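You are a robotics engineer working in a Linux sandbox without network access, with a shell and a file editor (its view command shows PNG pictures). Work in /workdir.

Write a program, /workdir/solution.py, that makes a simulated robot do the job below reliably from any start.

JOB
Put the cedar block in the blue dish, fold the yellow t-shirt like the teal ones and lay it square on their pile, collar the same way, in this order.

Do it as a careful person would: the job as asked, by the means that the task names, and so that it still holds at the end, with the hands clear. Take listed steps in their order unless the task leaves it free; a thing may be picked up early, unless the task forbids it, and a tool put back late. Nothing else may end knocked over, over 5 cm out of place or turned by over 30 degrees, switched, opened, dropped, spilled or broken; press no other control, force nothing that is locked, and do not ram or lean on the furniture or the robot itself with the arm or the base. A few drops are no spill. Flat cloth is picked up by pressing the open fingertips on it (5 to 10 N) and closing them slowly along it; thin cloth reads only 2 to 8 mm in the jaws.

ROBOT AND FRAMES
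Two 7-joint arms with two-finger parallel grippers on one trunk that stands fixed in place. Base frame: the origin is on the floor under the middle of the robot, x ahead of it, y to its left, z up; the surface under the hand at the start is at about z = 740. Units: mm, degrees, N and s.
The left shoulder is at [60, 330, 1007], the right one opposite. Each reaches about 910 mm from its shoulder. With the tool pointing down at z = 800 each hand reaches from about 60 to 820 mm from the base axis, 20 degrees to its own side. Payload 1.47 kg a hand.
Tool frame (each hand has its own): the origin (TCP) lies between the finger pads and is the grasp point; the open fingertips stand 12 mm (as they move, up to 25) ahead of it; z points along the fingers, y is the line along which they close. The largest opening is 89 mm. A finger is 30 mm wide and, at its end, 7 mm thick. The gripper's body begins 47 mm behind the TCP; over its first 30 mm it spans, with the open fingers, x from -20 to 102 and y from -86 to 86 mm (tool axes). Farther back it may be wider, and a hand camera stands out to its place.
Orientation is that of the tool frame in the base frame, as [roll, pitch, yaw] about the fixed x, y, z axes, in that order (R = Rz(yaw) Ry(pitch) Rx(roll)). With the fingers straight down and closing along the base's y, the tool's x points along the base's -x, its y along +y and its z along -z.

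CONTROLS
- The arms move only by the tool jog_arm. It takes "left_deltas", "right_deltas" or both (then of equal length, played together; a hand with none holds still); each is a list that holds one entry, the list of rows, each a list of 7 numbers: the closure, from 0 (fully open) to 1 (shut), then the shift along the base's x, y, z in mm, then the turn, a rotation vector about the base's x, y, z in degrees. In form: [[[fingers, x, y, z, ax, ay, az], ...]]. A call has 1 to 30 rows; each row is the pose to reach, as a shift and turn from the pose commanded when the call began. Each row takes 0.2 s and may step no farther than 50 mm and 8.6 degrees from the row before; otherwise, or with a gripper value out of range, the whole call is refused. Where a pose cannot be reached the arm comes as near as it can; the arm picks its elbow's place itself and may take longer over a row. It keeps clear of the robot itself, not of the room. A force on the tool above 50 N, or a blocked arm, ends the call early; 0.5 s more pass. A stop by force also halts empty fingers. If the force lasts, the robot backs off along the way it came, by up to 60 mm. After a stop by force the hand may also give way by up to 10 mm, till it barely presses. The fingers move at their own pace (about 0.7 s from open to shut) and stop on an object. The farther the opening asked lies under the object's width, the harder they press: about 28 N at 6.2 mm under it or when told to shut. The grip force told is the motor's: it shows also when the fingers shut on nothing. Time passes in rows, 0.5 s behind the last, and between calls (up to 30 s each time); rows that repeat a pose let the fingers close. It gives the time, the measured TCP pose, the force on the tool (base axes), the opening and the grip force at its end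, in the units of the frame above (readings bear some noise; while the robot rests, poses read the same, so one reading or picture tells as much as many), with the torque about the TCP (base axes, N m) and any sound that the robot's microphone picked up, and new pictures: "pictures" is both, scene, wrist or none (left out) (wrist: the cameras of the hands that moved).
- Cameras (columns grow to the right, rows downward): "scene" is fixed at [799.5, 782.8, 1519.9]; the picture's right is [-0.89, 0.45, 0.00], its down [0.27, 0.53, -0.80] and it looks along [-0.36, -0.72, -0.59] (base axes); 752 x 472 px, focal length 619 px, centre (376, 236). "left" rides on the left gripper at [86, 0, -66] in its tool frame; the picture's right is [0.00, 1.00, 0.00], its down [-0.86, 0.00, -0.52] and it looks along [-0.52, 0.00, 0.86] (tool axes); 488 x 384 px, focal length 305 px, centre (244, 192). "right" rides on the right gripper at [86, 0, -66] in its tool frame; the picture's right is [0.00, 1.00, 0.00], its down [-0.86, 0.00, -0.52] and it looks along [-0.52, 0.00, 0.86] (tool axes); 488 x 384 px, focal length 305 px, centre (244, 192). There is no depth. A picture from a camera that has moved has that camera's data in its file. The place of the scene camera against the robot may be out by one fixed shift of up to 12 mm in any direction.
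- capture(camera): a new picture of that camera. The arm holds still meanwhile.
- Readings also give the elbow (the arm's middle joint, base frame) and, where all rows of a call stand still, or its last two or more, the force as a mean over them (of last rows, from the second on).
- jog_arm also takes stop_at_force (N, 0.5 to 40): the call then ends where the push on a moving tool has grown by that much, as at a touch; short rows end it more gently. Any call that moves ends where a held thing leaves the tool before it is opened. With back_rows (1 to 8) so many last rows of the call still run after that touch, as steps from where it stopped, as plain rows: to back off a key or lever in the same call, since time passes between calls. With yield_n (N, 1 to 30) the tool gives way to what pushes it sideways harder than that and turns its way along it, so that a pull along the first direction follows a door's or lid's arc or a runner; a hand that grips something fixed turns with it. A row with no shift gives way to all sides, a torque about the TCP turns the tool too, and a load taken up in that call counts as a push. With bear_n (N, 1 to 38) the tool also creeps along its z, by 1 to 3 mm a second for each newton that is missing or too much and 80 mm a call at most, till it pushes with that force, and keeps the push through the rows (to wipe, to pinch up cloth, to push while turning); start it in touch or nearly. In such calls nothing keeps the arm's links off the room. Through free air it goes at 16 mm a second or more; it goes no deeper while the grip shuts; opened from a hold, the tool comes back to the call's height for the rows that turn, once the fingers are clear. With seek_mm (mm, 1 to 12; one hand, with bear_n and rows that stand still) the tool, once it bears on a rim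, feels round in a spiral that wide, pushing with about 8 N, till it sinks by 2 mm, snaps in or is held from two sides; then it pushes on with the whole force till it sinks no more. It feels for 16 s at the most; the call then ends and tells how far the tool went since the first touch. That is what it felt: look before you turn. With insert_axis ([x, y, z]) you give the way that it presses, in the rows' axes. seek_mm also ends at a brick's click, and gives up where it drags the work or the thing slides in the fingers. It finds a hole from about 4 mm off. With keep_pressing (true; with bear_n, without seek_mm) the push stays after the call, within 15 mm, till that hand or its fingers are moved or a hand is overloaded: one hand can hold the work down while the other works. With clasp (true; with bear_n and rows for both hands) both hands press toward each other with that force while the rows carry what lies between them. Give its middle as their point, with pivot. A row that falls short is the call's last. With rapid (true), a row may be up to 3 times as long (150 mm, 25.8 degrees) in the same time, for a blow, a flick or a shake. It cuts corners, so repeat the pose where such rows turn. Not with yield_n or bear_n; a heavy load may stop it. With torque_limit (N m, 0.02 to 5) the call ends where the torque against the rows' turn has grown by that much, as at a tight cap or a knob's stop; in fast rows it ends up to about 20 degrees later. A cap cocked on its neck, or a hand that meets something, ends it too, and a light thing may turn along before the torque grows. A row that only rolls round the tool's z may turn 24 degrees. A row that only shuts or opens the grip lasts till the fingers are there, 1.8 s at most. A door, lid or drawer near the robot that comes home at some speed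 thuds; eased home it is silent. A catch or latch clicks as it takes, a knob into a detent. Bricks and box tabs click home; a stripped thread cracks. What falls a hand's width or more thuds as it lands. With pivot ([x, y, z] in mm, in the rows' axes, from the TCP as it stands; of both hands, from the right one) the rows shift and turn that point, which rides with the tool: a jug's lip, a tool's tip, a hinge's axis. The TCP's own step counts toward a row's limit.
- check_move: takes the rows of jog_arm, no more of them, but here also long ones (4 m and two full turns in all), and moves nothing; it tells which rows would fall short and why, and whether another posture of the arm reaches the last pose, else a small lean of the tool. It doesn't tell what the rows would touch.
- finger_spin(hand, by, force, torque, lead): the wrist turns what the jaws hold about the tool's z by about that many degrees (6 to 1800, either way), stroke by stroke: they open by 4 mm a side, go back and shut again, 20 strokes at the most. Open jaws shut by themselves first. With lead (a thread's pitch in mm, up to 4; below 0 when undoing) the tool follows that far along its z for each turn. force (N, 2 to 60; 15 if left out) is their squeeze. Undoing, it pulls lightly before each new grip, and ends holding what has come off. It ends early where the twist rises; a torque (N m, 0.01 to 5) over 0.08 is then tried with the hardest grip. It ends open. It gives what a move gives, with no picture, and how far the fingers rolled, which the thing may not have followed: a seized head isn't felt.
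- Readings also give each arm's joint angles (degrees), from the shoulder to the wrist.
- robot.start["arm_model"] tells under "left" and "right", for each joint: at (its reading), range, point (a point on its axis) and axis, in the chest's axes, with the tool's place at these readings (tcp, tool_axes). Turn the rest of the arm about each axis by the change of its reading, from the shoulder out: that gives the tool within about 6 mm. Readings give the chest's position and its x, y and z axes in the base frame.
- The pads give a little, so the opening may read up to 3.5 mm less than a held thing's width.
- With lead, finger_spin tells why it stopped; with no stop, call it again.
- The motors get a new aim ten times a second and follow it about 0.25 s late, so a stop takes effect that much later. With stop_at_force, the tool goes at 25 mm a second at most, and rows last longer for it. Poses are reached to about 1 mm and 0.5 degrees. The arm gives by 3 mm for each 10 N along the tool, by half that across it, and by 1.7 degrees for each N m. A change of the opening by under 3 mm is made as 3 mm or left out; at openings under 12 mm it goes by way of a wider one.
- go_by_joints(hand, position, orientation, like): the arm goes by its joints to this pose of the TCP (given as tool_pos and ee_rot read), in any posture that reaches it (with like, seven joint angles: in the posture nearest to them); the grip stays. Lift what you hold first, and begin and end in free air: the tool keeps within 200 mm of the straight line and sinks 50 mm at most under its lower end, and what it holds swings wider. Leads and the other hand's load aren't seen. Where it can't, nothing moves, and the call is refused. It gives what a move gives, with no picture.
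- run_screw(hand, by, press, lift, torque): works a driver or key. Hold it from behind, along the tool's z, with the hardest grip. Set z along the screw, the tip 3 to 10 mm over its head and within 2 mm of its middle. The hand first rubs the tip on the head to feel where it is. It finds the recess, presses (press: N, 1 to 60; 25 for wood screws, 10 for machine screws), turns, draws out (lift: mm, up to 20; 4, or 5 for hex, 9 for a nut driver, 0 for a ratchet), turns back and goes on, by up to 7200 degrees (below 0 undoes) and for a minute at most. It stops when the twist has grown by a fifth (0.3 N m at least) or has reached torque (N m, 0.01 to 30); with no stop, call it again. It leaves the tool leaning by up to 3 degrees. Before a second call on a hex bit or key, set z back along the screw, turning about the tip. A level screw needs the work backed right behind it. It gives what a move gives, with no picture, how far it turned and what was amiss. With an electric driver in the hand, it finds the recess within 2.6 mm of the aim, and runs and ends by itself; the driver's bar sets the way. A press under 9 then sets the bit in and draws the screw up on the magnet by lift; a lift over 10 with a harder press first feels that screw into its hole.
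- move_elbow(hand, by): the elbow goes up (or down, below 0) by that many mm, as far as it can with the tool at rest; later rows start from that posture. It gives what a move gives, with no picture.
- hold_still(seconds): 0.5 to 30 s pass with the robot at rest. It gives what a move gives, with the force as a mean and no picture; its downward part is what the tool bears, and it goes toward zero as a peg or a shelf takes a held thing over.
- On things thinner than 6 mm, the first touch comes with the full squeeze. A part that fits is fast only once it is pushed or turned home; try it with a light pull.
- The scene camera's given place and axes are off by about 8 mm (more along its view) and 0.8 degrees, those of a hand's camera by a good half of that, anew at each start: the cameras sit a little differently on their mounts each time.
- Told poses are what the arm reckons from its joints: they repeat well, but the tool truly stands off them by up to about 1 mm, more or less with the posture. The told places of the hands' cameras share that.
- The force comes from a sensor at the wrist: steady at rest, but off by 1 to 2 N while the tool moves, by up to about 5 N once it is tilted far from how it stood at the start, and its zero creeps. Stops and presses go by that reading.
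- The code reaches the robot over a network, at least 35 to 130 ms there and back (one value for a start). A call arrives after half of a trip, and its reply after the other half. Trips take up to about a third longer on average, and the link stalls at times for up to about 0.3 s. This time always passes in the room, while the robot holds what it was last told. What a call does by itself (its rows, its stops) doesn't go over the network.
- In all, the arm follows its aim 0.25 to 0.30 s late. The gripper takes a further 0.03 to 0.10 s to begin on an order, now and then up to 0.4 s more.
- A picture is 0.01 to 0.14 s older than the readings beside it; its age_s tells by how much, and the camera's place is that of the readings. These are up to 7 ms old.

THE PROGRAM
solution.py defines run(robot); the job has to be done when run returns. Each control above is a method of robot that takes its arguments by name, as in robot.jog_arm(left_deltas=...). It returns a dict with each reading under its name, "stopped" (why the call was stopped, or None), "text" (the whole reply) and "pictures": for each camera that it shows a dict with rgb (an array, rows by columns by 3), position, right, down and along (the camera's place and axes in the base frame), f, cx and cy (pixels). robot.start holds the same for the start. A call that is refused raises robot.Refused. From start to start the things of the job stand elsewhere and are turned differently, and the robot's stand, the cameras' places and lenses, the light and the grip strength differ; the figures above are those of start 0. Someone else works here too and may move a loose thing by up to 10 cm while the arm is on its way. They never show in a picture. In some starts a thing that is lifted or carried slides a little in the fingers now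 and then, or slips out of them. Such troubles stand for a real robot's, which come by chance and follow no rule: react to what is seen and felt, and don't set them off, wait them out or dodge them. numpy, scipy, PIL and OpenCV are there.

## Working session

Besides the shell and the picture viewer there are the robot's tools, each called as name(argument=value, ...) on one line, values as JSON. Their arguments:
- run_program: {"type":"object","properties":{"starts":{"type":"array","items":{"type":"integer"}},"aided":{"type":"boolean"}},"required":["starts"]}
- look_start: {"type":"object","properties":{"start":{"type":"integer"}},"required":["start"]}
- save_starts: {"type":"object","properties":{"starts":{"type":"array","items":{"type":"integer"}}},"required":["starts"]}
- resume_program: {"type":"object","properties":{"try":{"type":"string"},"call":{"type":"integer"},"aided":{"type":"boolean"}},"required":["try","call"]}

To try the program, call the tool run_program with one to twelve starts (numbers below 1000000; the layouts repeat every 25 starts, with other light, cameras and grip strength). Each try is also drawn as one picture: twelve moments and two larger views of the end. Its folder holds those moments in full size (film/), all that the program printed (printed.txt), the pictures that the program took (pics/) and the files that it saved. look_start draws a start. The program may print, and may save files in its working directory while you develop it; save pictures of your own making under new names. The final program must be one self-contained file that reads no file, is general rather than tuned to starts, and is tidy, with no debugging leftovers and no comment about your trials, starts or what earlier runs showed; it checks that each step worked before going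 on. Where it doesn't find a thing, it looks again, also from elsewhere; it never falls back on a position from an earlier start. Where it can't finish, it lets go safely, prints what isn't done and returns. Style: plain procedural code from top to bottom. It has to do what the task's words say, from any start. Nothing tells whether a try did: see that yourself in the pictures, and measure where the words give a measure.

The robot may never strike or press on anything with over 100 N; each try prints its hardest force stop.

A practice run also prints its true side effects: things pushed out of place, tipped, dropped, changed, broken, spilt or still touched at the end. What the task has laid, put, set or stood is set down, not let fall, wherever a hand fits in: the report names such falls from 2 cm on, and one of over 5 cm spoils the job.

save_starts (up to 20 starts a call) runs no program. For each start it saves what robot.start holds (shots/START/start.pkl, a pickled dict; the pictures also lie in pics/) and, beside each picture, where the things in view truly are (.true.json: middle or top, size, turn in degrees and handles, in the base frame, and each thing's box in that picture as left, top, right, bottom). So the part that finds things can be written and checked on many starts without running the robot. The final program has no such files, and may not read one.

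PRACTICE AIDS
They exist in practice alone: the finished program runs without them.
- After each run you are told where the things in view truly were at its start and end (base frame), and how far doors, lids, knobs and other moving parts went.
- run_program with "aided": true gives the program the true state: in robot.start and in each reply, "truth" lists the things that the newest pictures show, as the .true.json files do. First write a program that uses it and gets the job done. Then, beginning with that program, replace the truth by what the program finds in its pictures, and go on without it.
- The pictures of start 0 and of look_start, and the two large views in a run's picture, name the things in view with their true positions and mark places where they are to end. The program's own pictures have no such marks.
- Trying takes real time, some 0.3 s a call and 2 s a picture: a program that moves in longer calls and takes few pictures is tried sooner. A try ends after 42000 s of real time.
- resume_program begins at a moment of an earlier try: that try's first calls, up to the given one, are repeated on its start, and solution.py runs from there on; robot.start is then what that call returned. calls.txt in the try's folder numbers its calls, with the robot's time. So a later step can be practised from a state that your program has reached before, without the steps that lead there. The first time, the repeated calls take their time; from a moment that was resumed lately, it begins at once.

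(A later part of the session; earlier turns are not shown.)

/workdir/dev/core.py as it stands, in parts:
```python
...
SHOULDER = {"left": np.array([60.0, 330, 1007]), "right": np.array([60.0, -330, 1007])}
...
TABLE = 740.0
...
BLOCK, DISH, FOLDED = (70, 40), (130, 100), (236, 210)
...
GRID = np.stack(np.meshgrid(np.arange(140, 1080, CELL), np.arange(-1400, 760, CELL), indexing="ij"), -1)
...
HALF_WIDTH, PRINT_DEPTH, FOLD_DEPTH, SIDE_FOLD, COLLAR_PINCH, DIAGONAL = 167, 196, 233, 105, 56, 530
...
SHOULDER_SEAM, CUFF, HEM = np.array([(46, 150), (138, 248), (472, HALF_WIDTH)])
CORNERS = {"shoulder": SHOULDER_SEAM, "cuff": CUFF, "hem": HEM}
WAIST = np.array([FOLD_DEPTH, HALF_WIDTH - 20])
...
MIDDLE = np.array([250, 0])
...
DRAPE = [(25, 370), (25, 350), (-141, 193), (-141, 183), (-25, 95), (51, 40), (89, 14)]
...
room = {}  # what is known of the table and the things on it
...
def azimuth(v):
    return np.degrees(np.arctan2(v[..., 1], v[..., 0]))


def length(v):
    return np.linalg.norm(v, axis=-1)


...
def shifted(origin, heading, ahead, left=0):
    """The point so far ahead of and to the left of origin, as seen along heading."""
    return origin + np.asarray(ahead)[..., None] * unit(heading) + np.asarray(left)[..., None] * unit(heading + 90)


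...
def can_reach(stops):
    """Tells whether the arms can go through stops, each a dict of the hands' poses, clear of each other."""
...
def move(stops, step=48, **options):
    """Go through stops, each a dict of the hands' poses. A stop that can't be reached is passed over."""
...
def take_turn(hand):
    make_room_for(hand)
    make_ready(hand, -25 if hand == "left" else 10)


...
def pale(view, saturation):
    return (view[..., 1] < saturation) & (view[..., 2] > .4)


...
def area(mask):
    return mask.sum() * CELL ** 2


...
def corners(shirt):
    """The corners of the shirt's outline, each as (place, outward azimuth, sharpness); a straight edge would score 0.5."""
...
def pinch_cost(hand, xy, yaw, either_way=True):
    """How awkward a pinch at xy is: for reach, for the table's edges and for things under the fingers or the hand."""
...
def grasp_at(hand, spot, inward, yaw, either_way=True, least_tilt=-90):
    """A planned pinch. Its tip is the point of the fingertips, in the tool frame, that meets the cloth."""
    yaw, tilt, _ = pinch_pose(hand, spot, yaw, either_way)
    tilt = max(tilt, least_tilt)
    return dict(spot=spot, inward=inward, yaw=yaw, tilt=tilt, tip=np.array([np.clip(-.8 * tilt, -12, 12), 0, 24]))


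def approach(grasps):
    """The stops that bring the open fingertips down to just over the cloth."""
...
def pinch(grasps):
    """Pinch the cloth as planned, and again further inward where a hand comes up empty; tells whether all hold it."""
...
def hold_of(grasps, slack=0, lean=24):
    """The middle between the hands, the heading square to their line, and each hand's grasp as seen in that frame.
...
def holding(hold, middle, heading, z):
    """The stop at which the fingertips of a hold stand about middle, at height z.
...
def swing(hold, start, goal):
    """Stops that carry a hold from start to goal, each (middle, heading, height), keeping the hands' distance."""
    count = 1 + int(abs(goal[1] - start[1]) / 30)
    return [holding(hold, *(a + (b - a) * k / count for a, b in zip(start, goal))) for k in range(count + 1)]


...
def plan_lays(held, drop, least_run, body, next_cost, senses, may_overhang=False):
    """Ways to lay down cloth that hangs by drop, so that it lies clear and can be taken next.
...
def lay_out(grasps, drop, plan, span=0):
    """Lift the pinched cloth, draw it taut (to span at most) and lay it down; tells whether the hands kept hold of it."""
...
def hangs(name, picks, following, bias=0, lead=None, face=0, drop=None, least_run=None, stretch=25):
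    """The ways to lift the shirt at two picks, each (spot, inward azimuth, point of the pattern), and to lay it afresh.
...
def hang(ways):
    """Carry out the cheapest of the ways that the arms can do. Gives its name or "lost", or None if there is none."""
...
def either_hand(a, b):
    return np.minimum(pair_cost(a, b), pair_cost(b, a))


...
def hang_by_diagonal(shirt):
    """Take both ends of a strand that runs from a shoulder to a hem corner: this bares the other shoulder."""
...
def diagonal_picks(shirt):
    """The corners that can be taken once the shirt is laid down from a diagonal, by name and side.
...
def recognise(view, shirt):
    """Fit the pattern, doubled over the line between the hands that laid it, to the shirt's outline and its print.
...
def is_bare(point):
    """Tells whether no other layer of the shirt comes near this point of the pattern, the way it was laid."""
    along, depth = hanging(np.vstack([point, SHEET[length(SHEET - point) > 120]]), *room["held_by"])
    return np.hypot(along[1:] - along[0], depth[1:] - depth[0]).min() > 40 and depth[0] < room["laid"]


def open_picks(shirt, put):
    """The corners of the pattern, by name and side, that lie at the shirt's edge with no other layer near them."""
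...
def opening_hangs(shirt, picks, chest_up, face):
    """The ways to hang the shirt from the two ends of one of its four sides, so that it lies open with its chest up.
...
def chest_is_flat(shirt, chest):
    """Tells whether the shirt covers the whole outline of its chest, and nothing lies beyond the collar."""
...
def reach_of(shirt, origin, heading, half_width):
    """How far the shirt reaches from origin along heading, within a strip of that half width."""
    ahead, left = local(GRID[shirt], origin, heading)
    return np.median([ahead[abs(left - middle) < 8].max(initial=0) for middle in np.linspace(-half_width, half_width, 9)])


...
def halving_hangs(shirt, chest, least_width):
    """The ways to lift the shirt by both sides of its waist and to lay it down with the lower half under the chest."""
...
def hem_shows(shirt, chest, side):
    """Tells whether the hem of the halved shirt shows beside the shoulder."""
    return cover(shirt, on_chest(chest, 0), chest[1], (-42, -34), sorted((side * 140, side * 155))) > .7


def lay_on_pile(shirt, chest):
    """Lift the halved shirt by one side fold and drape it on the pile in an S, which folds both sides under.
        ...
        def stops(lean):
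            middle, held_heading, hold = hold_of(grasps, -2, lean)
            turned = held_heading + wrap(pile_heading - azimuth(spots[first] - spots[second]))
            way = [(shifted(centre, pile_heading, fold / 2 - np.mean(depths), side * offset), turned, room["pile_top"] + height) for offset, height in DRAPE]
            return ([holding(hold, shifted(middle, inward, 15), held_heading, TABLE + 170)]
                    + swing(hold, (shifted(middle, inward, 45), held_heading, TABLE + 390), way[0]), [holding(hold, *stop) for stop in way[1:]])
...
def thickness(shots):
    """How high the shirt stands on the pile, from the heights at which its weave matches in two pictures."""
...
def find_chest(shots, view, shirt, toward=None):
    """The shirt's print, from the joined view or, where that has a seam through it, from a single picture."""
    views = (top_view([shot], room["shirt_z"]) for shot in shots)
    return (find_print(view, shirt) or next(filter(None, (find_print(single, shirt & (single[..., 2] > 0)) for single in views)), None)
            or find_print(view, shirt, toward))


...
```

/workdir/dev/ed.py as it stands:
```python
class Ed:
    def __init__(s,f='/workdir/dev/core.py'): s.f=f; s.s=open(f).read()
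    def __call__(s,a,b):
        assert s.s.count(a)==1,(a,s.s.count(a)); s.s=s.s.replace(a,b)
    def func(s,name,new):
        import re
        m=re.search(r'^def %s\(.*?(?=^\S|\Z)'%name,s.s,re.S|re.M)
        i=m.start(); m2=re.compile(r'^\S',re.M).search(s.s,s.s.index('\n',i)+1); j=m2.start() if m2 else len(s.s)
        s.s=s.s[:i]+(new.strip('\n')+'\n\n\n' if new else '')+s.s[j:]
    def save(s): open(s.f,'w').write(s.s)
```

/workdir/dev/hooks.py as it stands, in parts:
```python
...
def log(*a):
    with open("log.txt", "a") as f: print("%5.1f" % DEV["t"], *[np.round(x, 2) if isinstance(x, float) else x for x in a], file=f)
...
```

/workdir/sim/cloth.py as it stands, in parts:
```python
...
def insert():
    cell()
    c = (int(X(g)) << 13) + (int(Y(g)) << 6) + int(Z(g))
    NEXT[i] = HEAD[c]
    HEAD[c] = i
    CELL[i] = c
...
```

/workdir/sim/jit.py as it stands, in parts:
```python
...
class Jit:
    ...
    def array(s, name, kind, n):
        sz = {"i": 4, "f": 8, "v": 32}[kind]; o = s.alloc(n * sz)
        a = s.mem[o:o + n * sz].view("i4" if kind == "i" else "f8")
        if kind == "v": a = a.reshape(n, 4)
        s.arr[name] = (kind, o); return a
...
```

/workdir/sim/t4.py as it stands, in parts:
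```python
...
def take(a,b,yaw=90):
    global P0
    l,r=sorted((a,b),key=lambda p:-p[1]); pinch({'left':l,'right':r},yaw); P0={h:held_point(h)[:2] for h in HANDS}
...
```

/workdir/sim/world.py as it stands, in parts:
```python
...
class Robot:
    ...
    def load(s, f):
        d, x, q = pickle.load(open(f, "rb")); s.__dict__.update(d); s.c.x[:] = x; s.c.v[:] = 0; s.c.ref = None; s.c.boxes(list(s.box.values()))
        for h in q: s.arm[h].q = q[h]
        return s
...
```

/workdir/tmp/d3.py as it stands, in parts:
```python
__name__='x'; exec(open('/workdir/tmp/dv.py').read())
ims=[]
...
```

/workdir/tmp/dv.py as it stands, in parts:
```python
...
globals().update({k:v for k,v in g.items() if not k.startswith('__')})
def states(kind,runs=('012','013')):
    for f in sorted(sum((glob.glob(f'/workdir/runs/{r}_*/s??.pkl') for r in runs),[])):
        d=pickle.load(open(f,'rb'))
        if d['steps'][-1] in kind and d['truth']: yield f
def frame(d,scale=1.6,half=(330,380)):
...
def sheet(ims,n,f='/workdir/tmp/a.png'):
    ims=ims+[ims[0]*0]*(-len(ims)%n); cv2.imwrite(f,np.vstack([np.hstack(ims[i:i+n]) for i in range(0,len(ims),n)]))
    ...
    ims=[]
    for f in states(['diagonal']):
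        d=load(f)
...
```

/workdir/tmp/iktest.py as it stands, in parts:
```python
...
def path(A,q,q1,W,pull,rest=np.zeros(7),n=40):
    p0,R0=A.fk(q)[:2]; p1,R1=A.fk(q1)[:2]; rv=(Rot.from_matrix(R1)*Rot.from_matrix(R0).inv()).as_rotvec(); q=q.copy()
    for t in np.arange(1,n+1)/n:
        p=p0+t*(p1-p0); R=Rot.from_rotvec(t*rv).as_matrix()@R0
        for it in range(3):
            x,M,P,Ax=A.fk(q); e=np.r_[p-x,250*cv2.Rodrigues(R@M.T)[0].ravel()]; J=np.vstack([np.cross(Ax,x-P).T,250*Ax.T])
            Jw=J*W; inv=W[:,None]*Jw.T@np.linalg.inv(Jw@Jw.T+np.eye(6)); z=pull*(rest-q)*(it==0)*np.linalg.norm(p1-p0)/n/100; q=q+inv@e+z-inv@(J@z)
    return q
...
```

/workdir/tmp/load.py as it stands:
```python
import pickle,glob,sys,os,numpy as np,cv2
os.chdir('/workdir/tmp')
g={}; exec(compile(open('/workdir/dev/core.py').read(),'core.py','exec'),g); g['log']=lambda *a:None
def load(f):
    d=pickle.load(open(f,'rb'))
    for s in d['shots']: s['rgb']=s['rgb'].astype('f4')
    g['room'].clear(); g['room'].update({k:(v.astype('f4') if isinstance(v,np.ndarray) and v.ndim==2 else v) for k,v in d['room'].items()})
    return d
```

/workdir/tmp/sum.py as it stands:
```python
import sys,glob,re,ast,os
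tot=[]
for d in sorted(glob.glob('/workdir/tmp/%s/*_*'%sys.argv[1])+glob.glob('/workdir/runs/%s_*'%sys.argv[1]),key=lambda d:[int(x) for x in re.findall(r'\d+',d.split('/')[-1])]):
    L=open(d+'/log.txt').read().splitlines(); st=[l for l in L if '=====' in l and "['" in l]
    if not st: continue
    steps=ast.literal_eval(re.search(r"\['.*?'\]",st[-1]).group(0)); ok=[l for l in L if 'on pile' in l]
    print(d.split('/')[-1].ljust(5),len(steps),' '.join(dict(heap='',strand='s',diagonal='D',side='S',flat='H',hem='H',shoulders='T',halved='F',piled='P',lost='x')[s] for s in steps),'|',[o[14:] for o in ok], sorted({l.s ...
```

```bash
cd /workdir; python3 tmp/t4.py 014 015; cat tmp/t4.py | head -30
```

```text
/014_start1  24 -1 ['right', 'left [('-85', '24')] est [-3.  2. -1.] fold [-17.   1.] collar [-32. -30.] right [16. 19.] left [8. 8.] mid [-20.  13.] neck [113.  13.] top 838.0 
       on pile off [2. 6. 6. 3.] out [ 8.  6. 19.  2.] 1.0 [-70.  -3.   3.]
014_start17  70 -1 ['right', 'left [('-110', '24')] est [-1.  7. -1.] fold [-3.  4.] collar [-29. -25.] right [19. 24.] left [-12.  16.] mid [-13.  12.] neck [118.  14.] top 823.0 
       on pile off [-1.  2.  8. -6.] out [8. 3. 7. 1.] 1.0 [-76.  12.   2.]
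014_start20  8 1 ['right', 'left'] [('-10', '24')] est [-4.  2. -1.] fold [-2. 11.] collar [-12. -12.] right [-16.  -8.] left [-12. -11.] mid [ -4. -12.] neck [120.   0.] top 815.0 
       on pile off [ 7. -4.  8. 21.] out [10.  1.  3.  5.] 1.0 [-60. -13.   1.]
014_start20  9 1 ['right', 'left'] [('-9', '24')] est [-4.  2. -1.] fold [ 8. 16.] collar [-6.  0.] right [-4.  6.] left [-16.  -8.] mid [ 4. -6.] neck [125.   0.] top 814.0 
       on pile off [ 18.  -7. -11.   7.] out [10.  3.  6.  1.] 1.0 [-59. -15.   2.]
014_start24  11 1 ['right', 'left' [('-1', '24')] est [-3.  5. -1.] fold [ 7. 28.] collar [-19. -13.] right [-14.  -9.] left [-13.  -4.] mid [  0. -10.] neck [124.   3.] top 815.0 
       on pile off [13. -2. -2. 14.] out [12.  1.  4. 13.] 1.0 [-71. -10.   2.]
/014_start7  41 -1 ['right', 'left [('-125', '32.0')] est [-9. -1.  0.] fold [-15.  -5.] collar [-26. -21.] right [15. 29.] left [-22.  -1.] mid [-17.   6.] neck [110.  13.] top 818.0 
       on pile off [-4.  2. 13. -7.] out [7. 4. 9. 6.] 1.0 [-89.   4.   6.]
015_start12  26 -1 ['right', 'left [('-115', '32.0')] est [-2.  3. -0.] fold [-21. -13.] collar [-29. -27.] right [ 9. 16.] left [-31. -15.] mid [-22.  -5.] neck [97.  5.] top 822.0 
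       on pile off [-21. -21.  18.  -1.] out [11.  1.  9.  1.] [-92.   8.   2.] {'turn': 0.18, 'coll': 1.16, 'edge': 0.95, 'size': 1.13, 'stic': 0.57, 'gaps': 0.0, 'pile': 0.79, 'lump': 0.55}
015_start12  40 1 ['right', 'left' [] est [ 2. 21. -5.] fold [-16.   7.] collar [-25. -12.] right [20. 45.] left [ 7. 32.] mid [-12.  26.] neck [113.   3.] top 817.0 
       on pile off [-9. -1.  7. -0.] out [ 9.  2. 15.  6.] [-76.  -9.  -5.] {'turn': 0.41, 'coll': 0.31, 'edge': 0.41, 'size': 0.08, 'stic': 0.97, 'gaps': 0.0, 'pile': 0.0, 'lump': 0.48}
015_start13  3 1 ['right', 'left'] [('-22', '24')] est [2. 2. 0.] fold [ 2. 19.] collar [-10.  -6.] right [-17.   7.] left [-15.   2.] mid [ 1. -6.] neck [117.  16.] top 818.0 
       on pile off [-4.  3. -2.  7.] out [8. 1. 4. 8.] [-73.  -1.   3.] {'turn': 0.25, 'coll': 0.47, 'edge': 0.33, 'size': 0.51, 'stic': 0.55, 'gaps': 0.0, 'pile': 0.0, 'lump': 0.48}
015_start16  50 -1 ['right', 'left [('-113', '24')] est [-3.  3. -1.] fold [-13.  -8.] collar [-47. -36.] right [20. 30.] left [-11.  10.] mid [-26.  12.] neck [95. 18.] top 822.0 
       on pile off [-19.   2.  10.  -7.] out [ 9.  7. 11.  2.] [-89.   7.   1.] {'turn': 0.12, 'coll': 0.37, 'edge': 0.86, 'size': 0.49, 'stic': 0.72, 'gaps': 0.0, 'pile': 0.0, 'lump': 0.62}
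015_start16  32 -1 ['right', 'left [('-113', '24')] est [-3.  1. -2.] fold [14. 20.] collar [-28. -13.] right [121. 167.] left [82. 92.] mid [ -2. 115.] neck [118. 151.] top 820.0 
             | l [568, 567, 1040] w44.7 f[0, 0, 0] q[3, 9, -30, 98, 6, 64, -4] r [628, -330, 1129] w88.4 f[0, 1, 0] q[-64, 79, 127, 100, -82, 94, 20]  W7039
/015_start2  18 1 ['right', 'left' [('-86', '24')] est [ 1. -1. -1.] fold [ 4. 14.] collar [-9. -1.] right [12. 15.] left [-13.  -3.] mid [2. 3.] neck [120.  -6.] top 821.0 
       on pile off [ 1. -3. -3.  7.] out [12.  4.  6.  2.] [-72.  -9.   3.] {'turn': 0.22, 'coll': 0.29, 'edge': 0.31, 'size': 0.22, 'stic': 0.6, 'gaps': 0.0, 'pile': 0.0, 'lump': 0.55}
015_start23  18 -1 ['right', 'left [] est [ 1.  3. -2.] fold [11. 19.] collar [-44. -23.] right [ 1. 20.] left [ 5. 13.] mid [-10.  10.] neck [107.   0.] top 822.0 
       on pile off [ 2. 20. -6. -2.] out [4. 2. 1. 2.] [-76.   6.   1.] {'turn': 0.12, 'coll': 0.03, 'edge': 0.9, 'size': 0.95, 'stic': 0.19, 'gaps': 0.15, 'pile': 0.0, 'lump': 0.62}
exec(open('/workdir/tmp/load.py').read())
globals().update({k:v for k,v in g.items() if not k.startswith('__')})
import re
src=open('/workdir/sim/world.py').read(); exec('\n'.join(l for l in src.splitlines() if l.startswith(('FRONT','PILE'))))
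for run in sorted(sum((glob.glob(f'/workdir/runs/{r}_start*') for r in sys.argv[1:]),[])):
    k=int(run.split('start')[1])%25; c=np.array([FRONT[k]+PILE[k][0],PILE[k][1]],float); h=PILE[k][2]+90; L=open(run+'/log.txt').read().splitlines(); side=None; pat=False
    for i,l in enumerate(L):
        if 'drape way' in l: side=l.split('drape way')[1]; pat=False
        if l[5:].strip().startswith('pinch'): pin=re.findall(r'\), (-?\d+), np.float64\((\S+?)\)|\), (-?\d+), (\d+)\)',l); pin=[tuple(x for x in p if x) for p in pin]
        if 'patted' in l: pat=True
        if 'packet area' in l and not pat:
            n=int(l.split('=====')[1].split()[0]); d=load(f'{run}/s{n:02d}.pkl'); pc,ph=d['room']['pile']; s=''
            if d['truth']:
                T=d['truth'][0]; a,b=local(np.array(T['corners'])[:,:2],c,h); a=np.sort(a); b=np.sort(b)
                s=f"fold {np.round(a[:2]+122)} collar {np.round(a[2:]-122)} right {np.round(b[:2]+107.5)} left {np.round(b[2:]-107.5)} mid {np.round([a.mean(),b.mean()])} neck {np.round(local(np.array(T['neck'][:2]),c,h))} top {T['top_z']}"
            print(run[-11:],side[:22],pin,'est',np.round([*local(pc,c,h),ph-h]),s,'\n      ',L[i-1][6:])
```

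View /workdir/tmp/a.png

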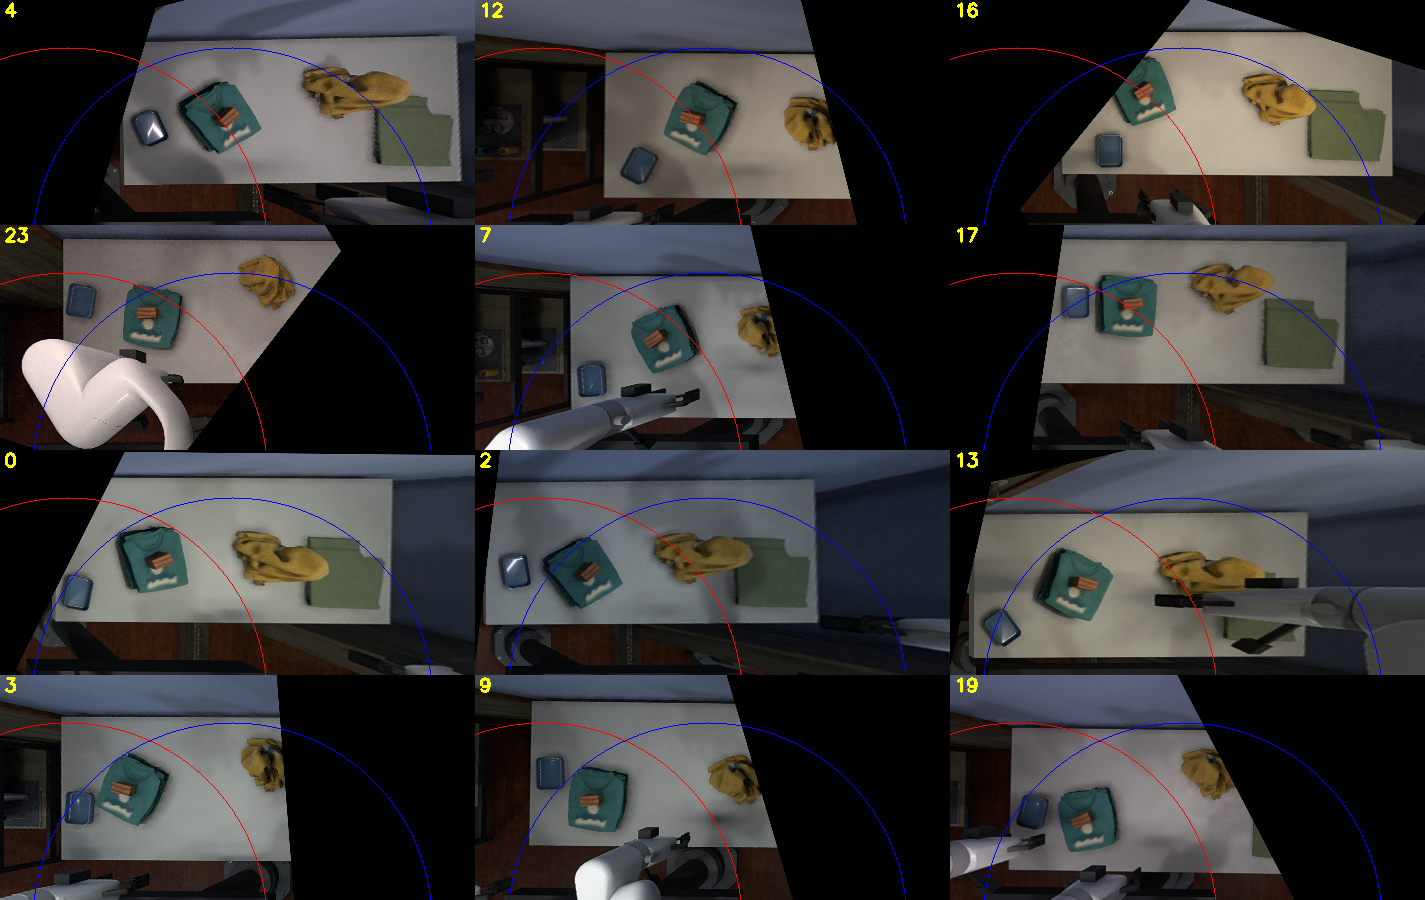

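```bash
cd /workdir; cat > tmp/e5.py <<'E'
import sys; sys.path.insert(0,'/workdir/dev')
from ed import Ed
e=Ed()
e('thickness(shots) / 58','thickness(shots) / 48')
# one-hand lifts go straight up first
e('''    rise = 150 if len(hold) > 1 else 330
    lift = swing(hold, (middle, held_heading, TABLE + rise), (shifted(finish, heading, sense * run), turn, TABLE + drop + 40))
''','''    rise = 150 if len(hold) > 1 else drop + 40
    lift = swing(hold, (middle, held_heading, TABLE + rise), (shifted(finish, heading, sense * run), turn, TABLE + drop + 40))
''')
e.func('lay_strand','''
def lay_strand(grasps):
    """Trail the shirt from one hand over the table, so that both ends of the strand can be pinched, and later its middle."""
    def next_cost(spot):
        held_end = spot(0, 20)
        return sum(either_hand(held_end, spot(left, DIAGONAL - 30)) + either_hand(held_end, spot(left, 300)) / 4 for left in (-45, 45)) / 2
    body = np.array([(side * (30 + 12 * k), DIAGONAL * k / 6) for k in range(7) for side in (1, 0, -1)])
    plan = plan_lays(hold_of(grasps), DIAGONAL, DIAGONAL, body, next_cost, {1: 0, -1: 0})[0]
    return "strand" if lay_out(grasps, DIAGONAL, plan) else "lost"
''')
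e.func('draw_out_corner','''
def farthest_corner(shirt, point):
    """The pick at a sharp corner far from this point that the right hand can take."""
    place, outward, _ = max(corners(shirt), key=lambda c: length(c[0] - point) + 100 * c[2]
                            - pinch_cost("right", shifted(c[0], c[1], -22), c[1]))
    return shifted(place, outward, -22), outward + 180


def draw_out(shirt, pick):
    """Hang the shirt from one pick and lay it in a strand: the opposite corner comes to lie at the far end.

    It is lifted toward its middle, so that it peels off what it lies on instead of dragging that along.
    """
    spot, inward = pick[:2]
    grasps = {"right": grasp_at("right", spot, inward, inward + 180)}
    take_turn("right")
    if not pinch(grasps):
        return "lost"
    middle, heading, hold = hold_of(grasps)
    over = (middle + GRID[shirt].mean(0)) / 2
    over[0] = min(over[0], room["back"] - 150)
    move([holding(hold, middle, heading, TABLE + 130), holding(hold, over, heading, TABLE + DIAGONAL + 40)])
    grasps["right"]["spot"] = over
    return lay_strand(grasps)
''')
e('''    sides = [("shoulders", ("shoulder", 1), ("shoulder", -1), 0, 350), ("hem", ("hem", 1), ("hem", -1), 5, 460)]
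    sides += [("side", ("shoulder" if ("shoulder", side) in picks else "cuff", side), ("hem", side), 15 if chest_up else 40, None)
              for side in (1, -1)]
    room["strip_under"] = chest_up
    return [way for name, a, b, bias, least_run in sides if a in picks and b in picks
            for way in hangs(name, [picks[a], picks[b]], following, bias, GRID[shirt].mean(0), face if chest_up else -face, least_run=least_run)]
''','''    return [way for name, least_run in (("shoulder", 350), ("hem", 460)) if (name, 1) in picks and (name, -1) in picks
            for way in hangs(name, [picks[name, 1], picks[name, -1]], following, GRID[shirt].mean(0), face if chest_up else -face,
                             least_run=least_run)]
''')
e('''    """The ways to hang the shirt from the two ends of one of its four sides, so that it lies open with its chest up.

    The strip beyond the hands folds toward the face that was underneath: along a side, it must not be the chest.
    """''','''    """The ways to hang the shirt from both shoulders or both hem corners, so that it lies open with its chest up."""''')
e('following, bias=0, lead=None','following, lead=None')
e('cost=bias + awkward / 2','cost=awkward / 2')
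e('name in ("shoulders", "hem"))','name in CORNERS)')
e('drape_cost, 0, on_chest','drape_cost, on_chest')
e('CORNERS = {"shoulder": SHOULDER_SEAM, "cuff": CUFF, "hem": HEM}','CORNERS = {"shoulder": SHOULDER_SEAM, "hem": HEM}')
e.func('next_step','''
def next_step(steps, shots, view, shirt):
    """Do the most advanced step that the shirt's state allows, and tell which one it was."""
    last, step, picks = steps[-1], None, {}
    chest_up = area(pale(view, .28) & ndi.binary_erosion(shirt, iterations=6)) > 1000
    if last == "strand":
        step = hang_by_diagonal(shirt) or draw_out(shirt, farthest_corner(shirt, room["let_go_at"]["right"]))
    elif last == "diagonal":
        picks = diagonal_picks(shirt)
        step = hang(opening_hangs(shirt, picks, chest_up, 40))
    elif last in CORNERS:
        score, put = recognise(view, shirt)
        tries = steps[::-1].index("diagonal")
        chest = find_chest(shots, view, shirt, azimuth(put(MIDDLE / 2) - put(MIDDLE)) if last == "shoulder" else None)
        if score > .7 and chest and all(is_bare(WAIST * [1, side]) for side in (1, -1)):
            step = hang(halving_hangs(shirt, chest, 125 if tries > 1 else 148))
        if score > .7 and tries < 5 and not step:
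            picks = open_picks(shirt, put)
            step = hang(opening_hangs(shirt, picks, chest_up, 150))
    elif last == "halved" and (chest := find_chest(shots, view, shirt)) and chest_is_flat(shirt, chest):
        size = sum(reach_of(shirt, chest[0], chest[1] + turn, 90) for turn in (0, 180))
        log("halved", size, [hem_shows(shirt, chest, side) for side in (1, -1)]) #D
        if abs(size - FOLDED[0]) < 15 and (steps[-2] == "halved" or any(hem_shows(shirt, chest, side) for side in (1, -1))):
            step = lay_on_pile(shirt, chest)
        if not step and steps[-2] != "halved":
            step = hang(halving_hangs(shirt, chest, 125))
    if step:
        return step
    shoulders = [(pinch_cost("right", *pick[:2]), pick) for (name, _), pick in picks.items() if name == "shoulder"]
    cost, pick = min(shoulders, key=lambda shoulder: shoulder[0], default=(np.inf, None))
    return draw_out(shirt, pick if cost < 60 else farthest_corner(shirt, GRID[shirt].mean(0)))
''')
e('''        lean = next((lean for lean in (0, 10, 20) if can_reach(approach(grasps) + sum(stops(lean), []))), None)
        if lean is None:
            continue
        if not pinch(grasps):
            return "lost"
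        lift, drape = stops(lean)
''','''        # The hands lean apart by a little more than it takes to keep the arms clear of each other.
        leans = [lean for lean in (0, 9, 18, 26) if can_reach(approach(grasps) + sum(stops(lean), []))][:2]
        if not leans:
            continue
        if not pinch(grasps):
            return "lost"
        lift, drape = stops(leans[-1])
''')
e('''            way = [(shifted(centre, pile_heading, fold / 2 - np.mean(depths), side * offset), turned, room["pile_top"] + height) for offset, height in DRAPE]
''','''            way = [(shifted(centre, pile_heading, ahead, side * offset), turned, room["pile_top"] + height) for offset, height in DRAPE]
''')
e('''        grasps[second] = grasp_at(second, spots[second], inward, heading, False, min(24 + max(0, grasps[first]["tilt"]), 50))
''','''        grasps[second] = grasp_at(second, spots[second], inward, heading, False, min(24 + max(0, grasps[first]["tilt"]), 50))
        # The cloth sags toward its fold as it hangs, so the hands aim a little toward the collar.
        sag = .6 * (depths[0] - COLLAR_PINCH) + 2 + 4 * side * np.sign(SHOULDER[first][1])
        ahead = fold / 2 - np.mean(depths) + sag
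''')
e.save()
E
python3 tmp/e5.py; sed -i "s/shoulders='T'/shoulders='T',shoulder='T'/" tmp/sum.py; sed -i "s/runs=('012','013')/runs=('012','013','014','015')/" tmp/dv.py
cat > tmp/d4.py <<'E'
__name__='x'; exec(open('/workdir/tmp/dv.py').read())
ims=[]; msg=[]; g['log']=lambda *a: msg.append(a)
for f in states(['diagonal'],('014','015')):
    d=load(f); view,shirt,im,px=frame(d,2.5); msg.clear()
    P=diagonal_picks(shirt)
    for (n,s),p in P.items(): cv2.circle(im,px(p[0]),4,(0,0,255),-1); cv2.putText(im,n[0]+'+-'[s<0],px(p[0]),0,.6,(0,0,120),2)
    cv2.putText(im,f[14:-4].replace('_start',' ')+(' %d %s'%(msg[0][2],[int(v) for v in msg[0][3].values()]) if msg else ''),(4,14),0,.42,(0,0,255)); ims.append(im)
sheet(ims,6)
E
python3 tmp/d4.py
```

```text
(no output)
```

View /workdir/tmp/a.png

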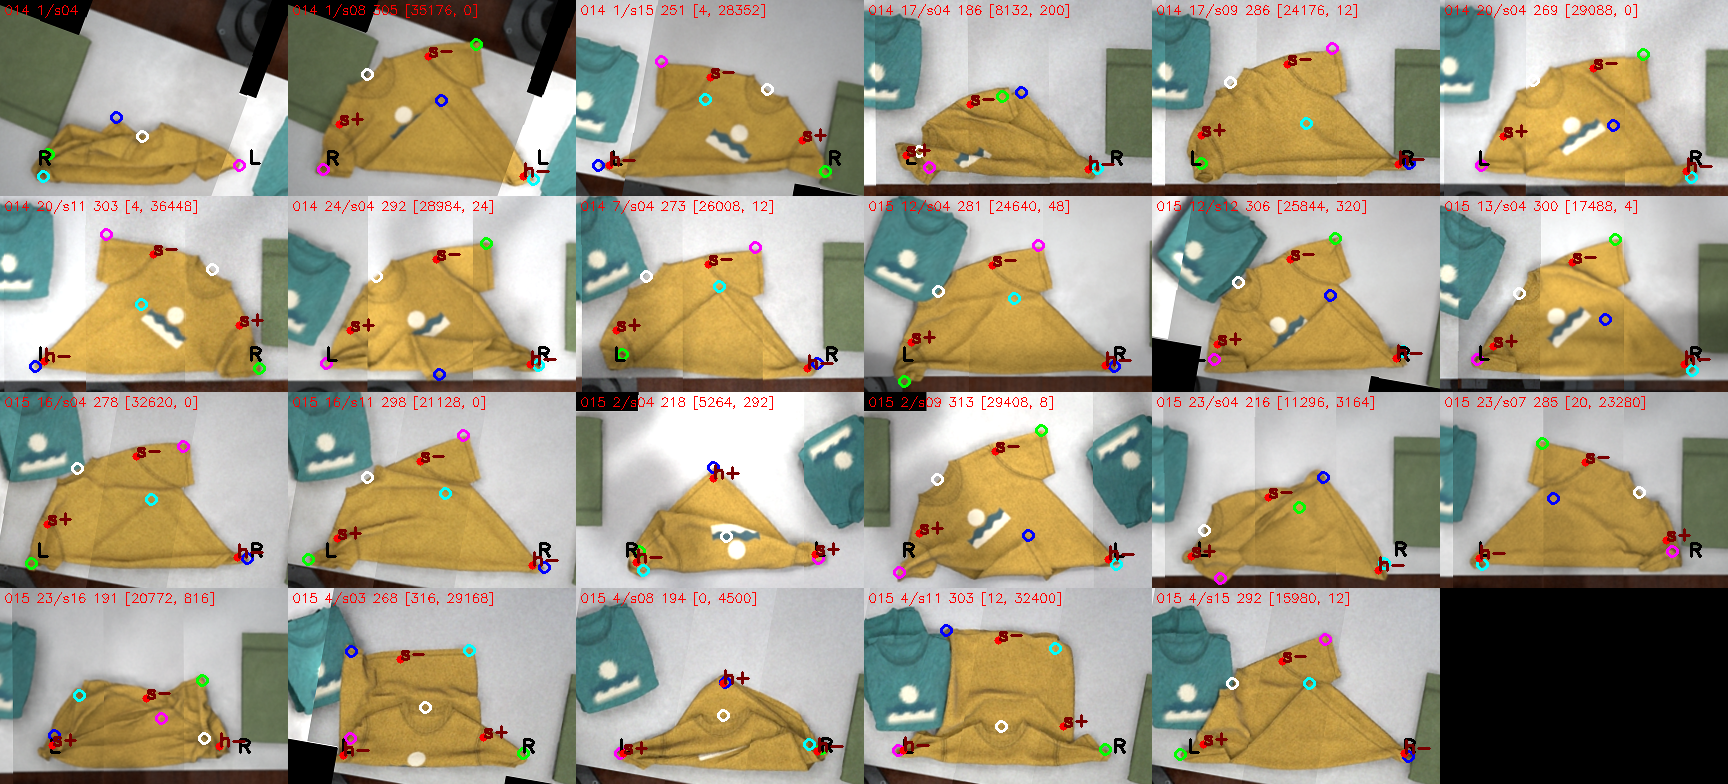

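```bash
cd /workdir; cat > tmp/e5.py <<'E'
import sys; sys.path.insert(0,'/workdir/dev')
from ed import Ed
e=Ed()
e('''    The free cuff lies farthest from the hands' line. From there the outline bulges along both shoulders to the one
    hand, and falls straight to the hem corner at the other. Without a bulge it is the free hem corner that lies there.
''','''    The free cuff lies farthest from the hands' line. From there the outline bulges along both shoulders to the one
    hand, and falls straight to the hem corner at the other. A low or slim peak is the free hem corner instead, and a
    broad one is the whole hem, which shows that the hands held both cuffs.
''')
e('''    if bulges[top] < 6500:
        top = max(ends, key=lambda side: length(ends[side] - apex))
        places = {("hem", 1): apex, ("shoulder", 1): ends[top]}
''','''    if height > 235 and np.ptp(along[depth > height - 45]) > 275:
        places = {("hem", side): rim[(depth + side * along / 2).argmax()] for side in (1, -1)}
    elif height < 235 or bulges[top] < 6500:
        top = max(ends, key=lambda side: length(ends[side] - apex))
        places = {("hem", 1): apex, ("hem", -1): ends[-top], ("shoulder", 1): ends[top]}
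''')
e('''    places["hem", -1] = ends[-top]
''','')
e.save()
E
python3 tmp/e5.py; sed -i "s/\['diagonal'\],('014','015')/['diagonal']/; s/frame(d,2.5)/frame(d,2.9)/; s/sheet(ims,6)/sheet(ims,7)/" tmp/d4.py; python3 tmp/d4.py
```

```text
(no output)
```

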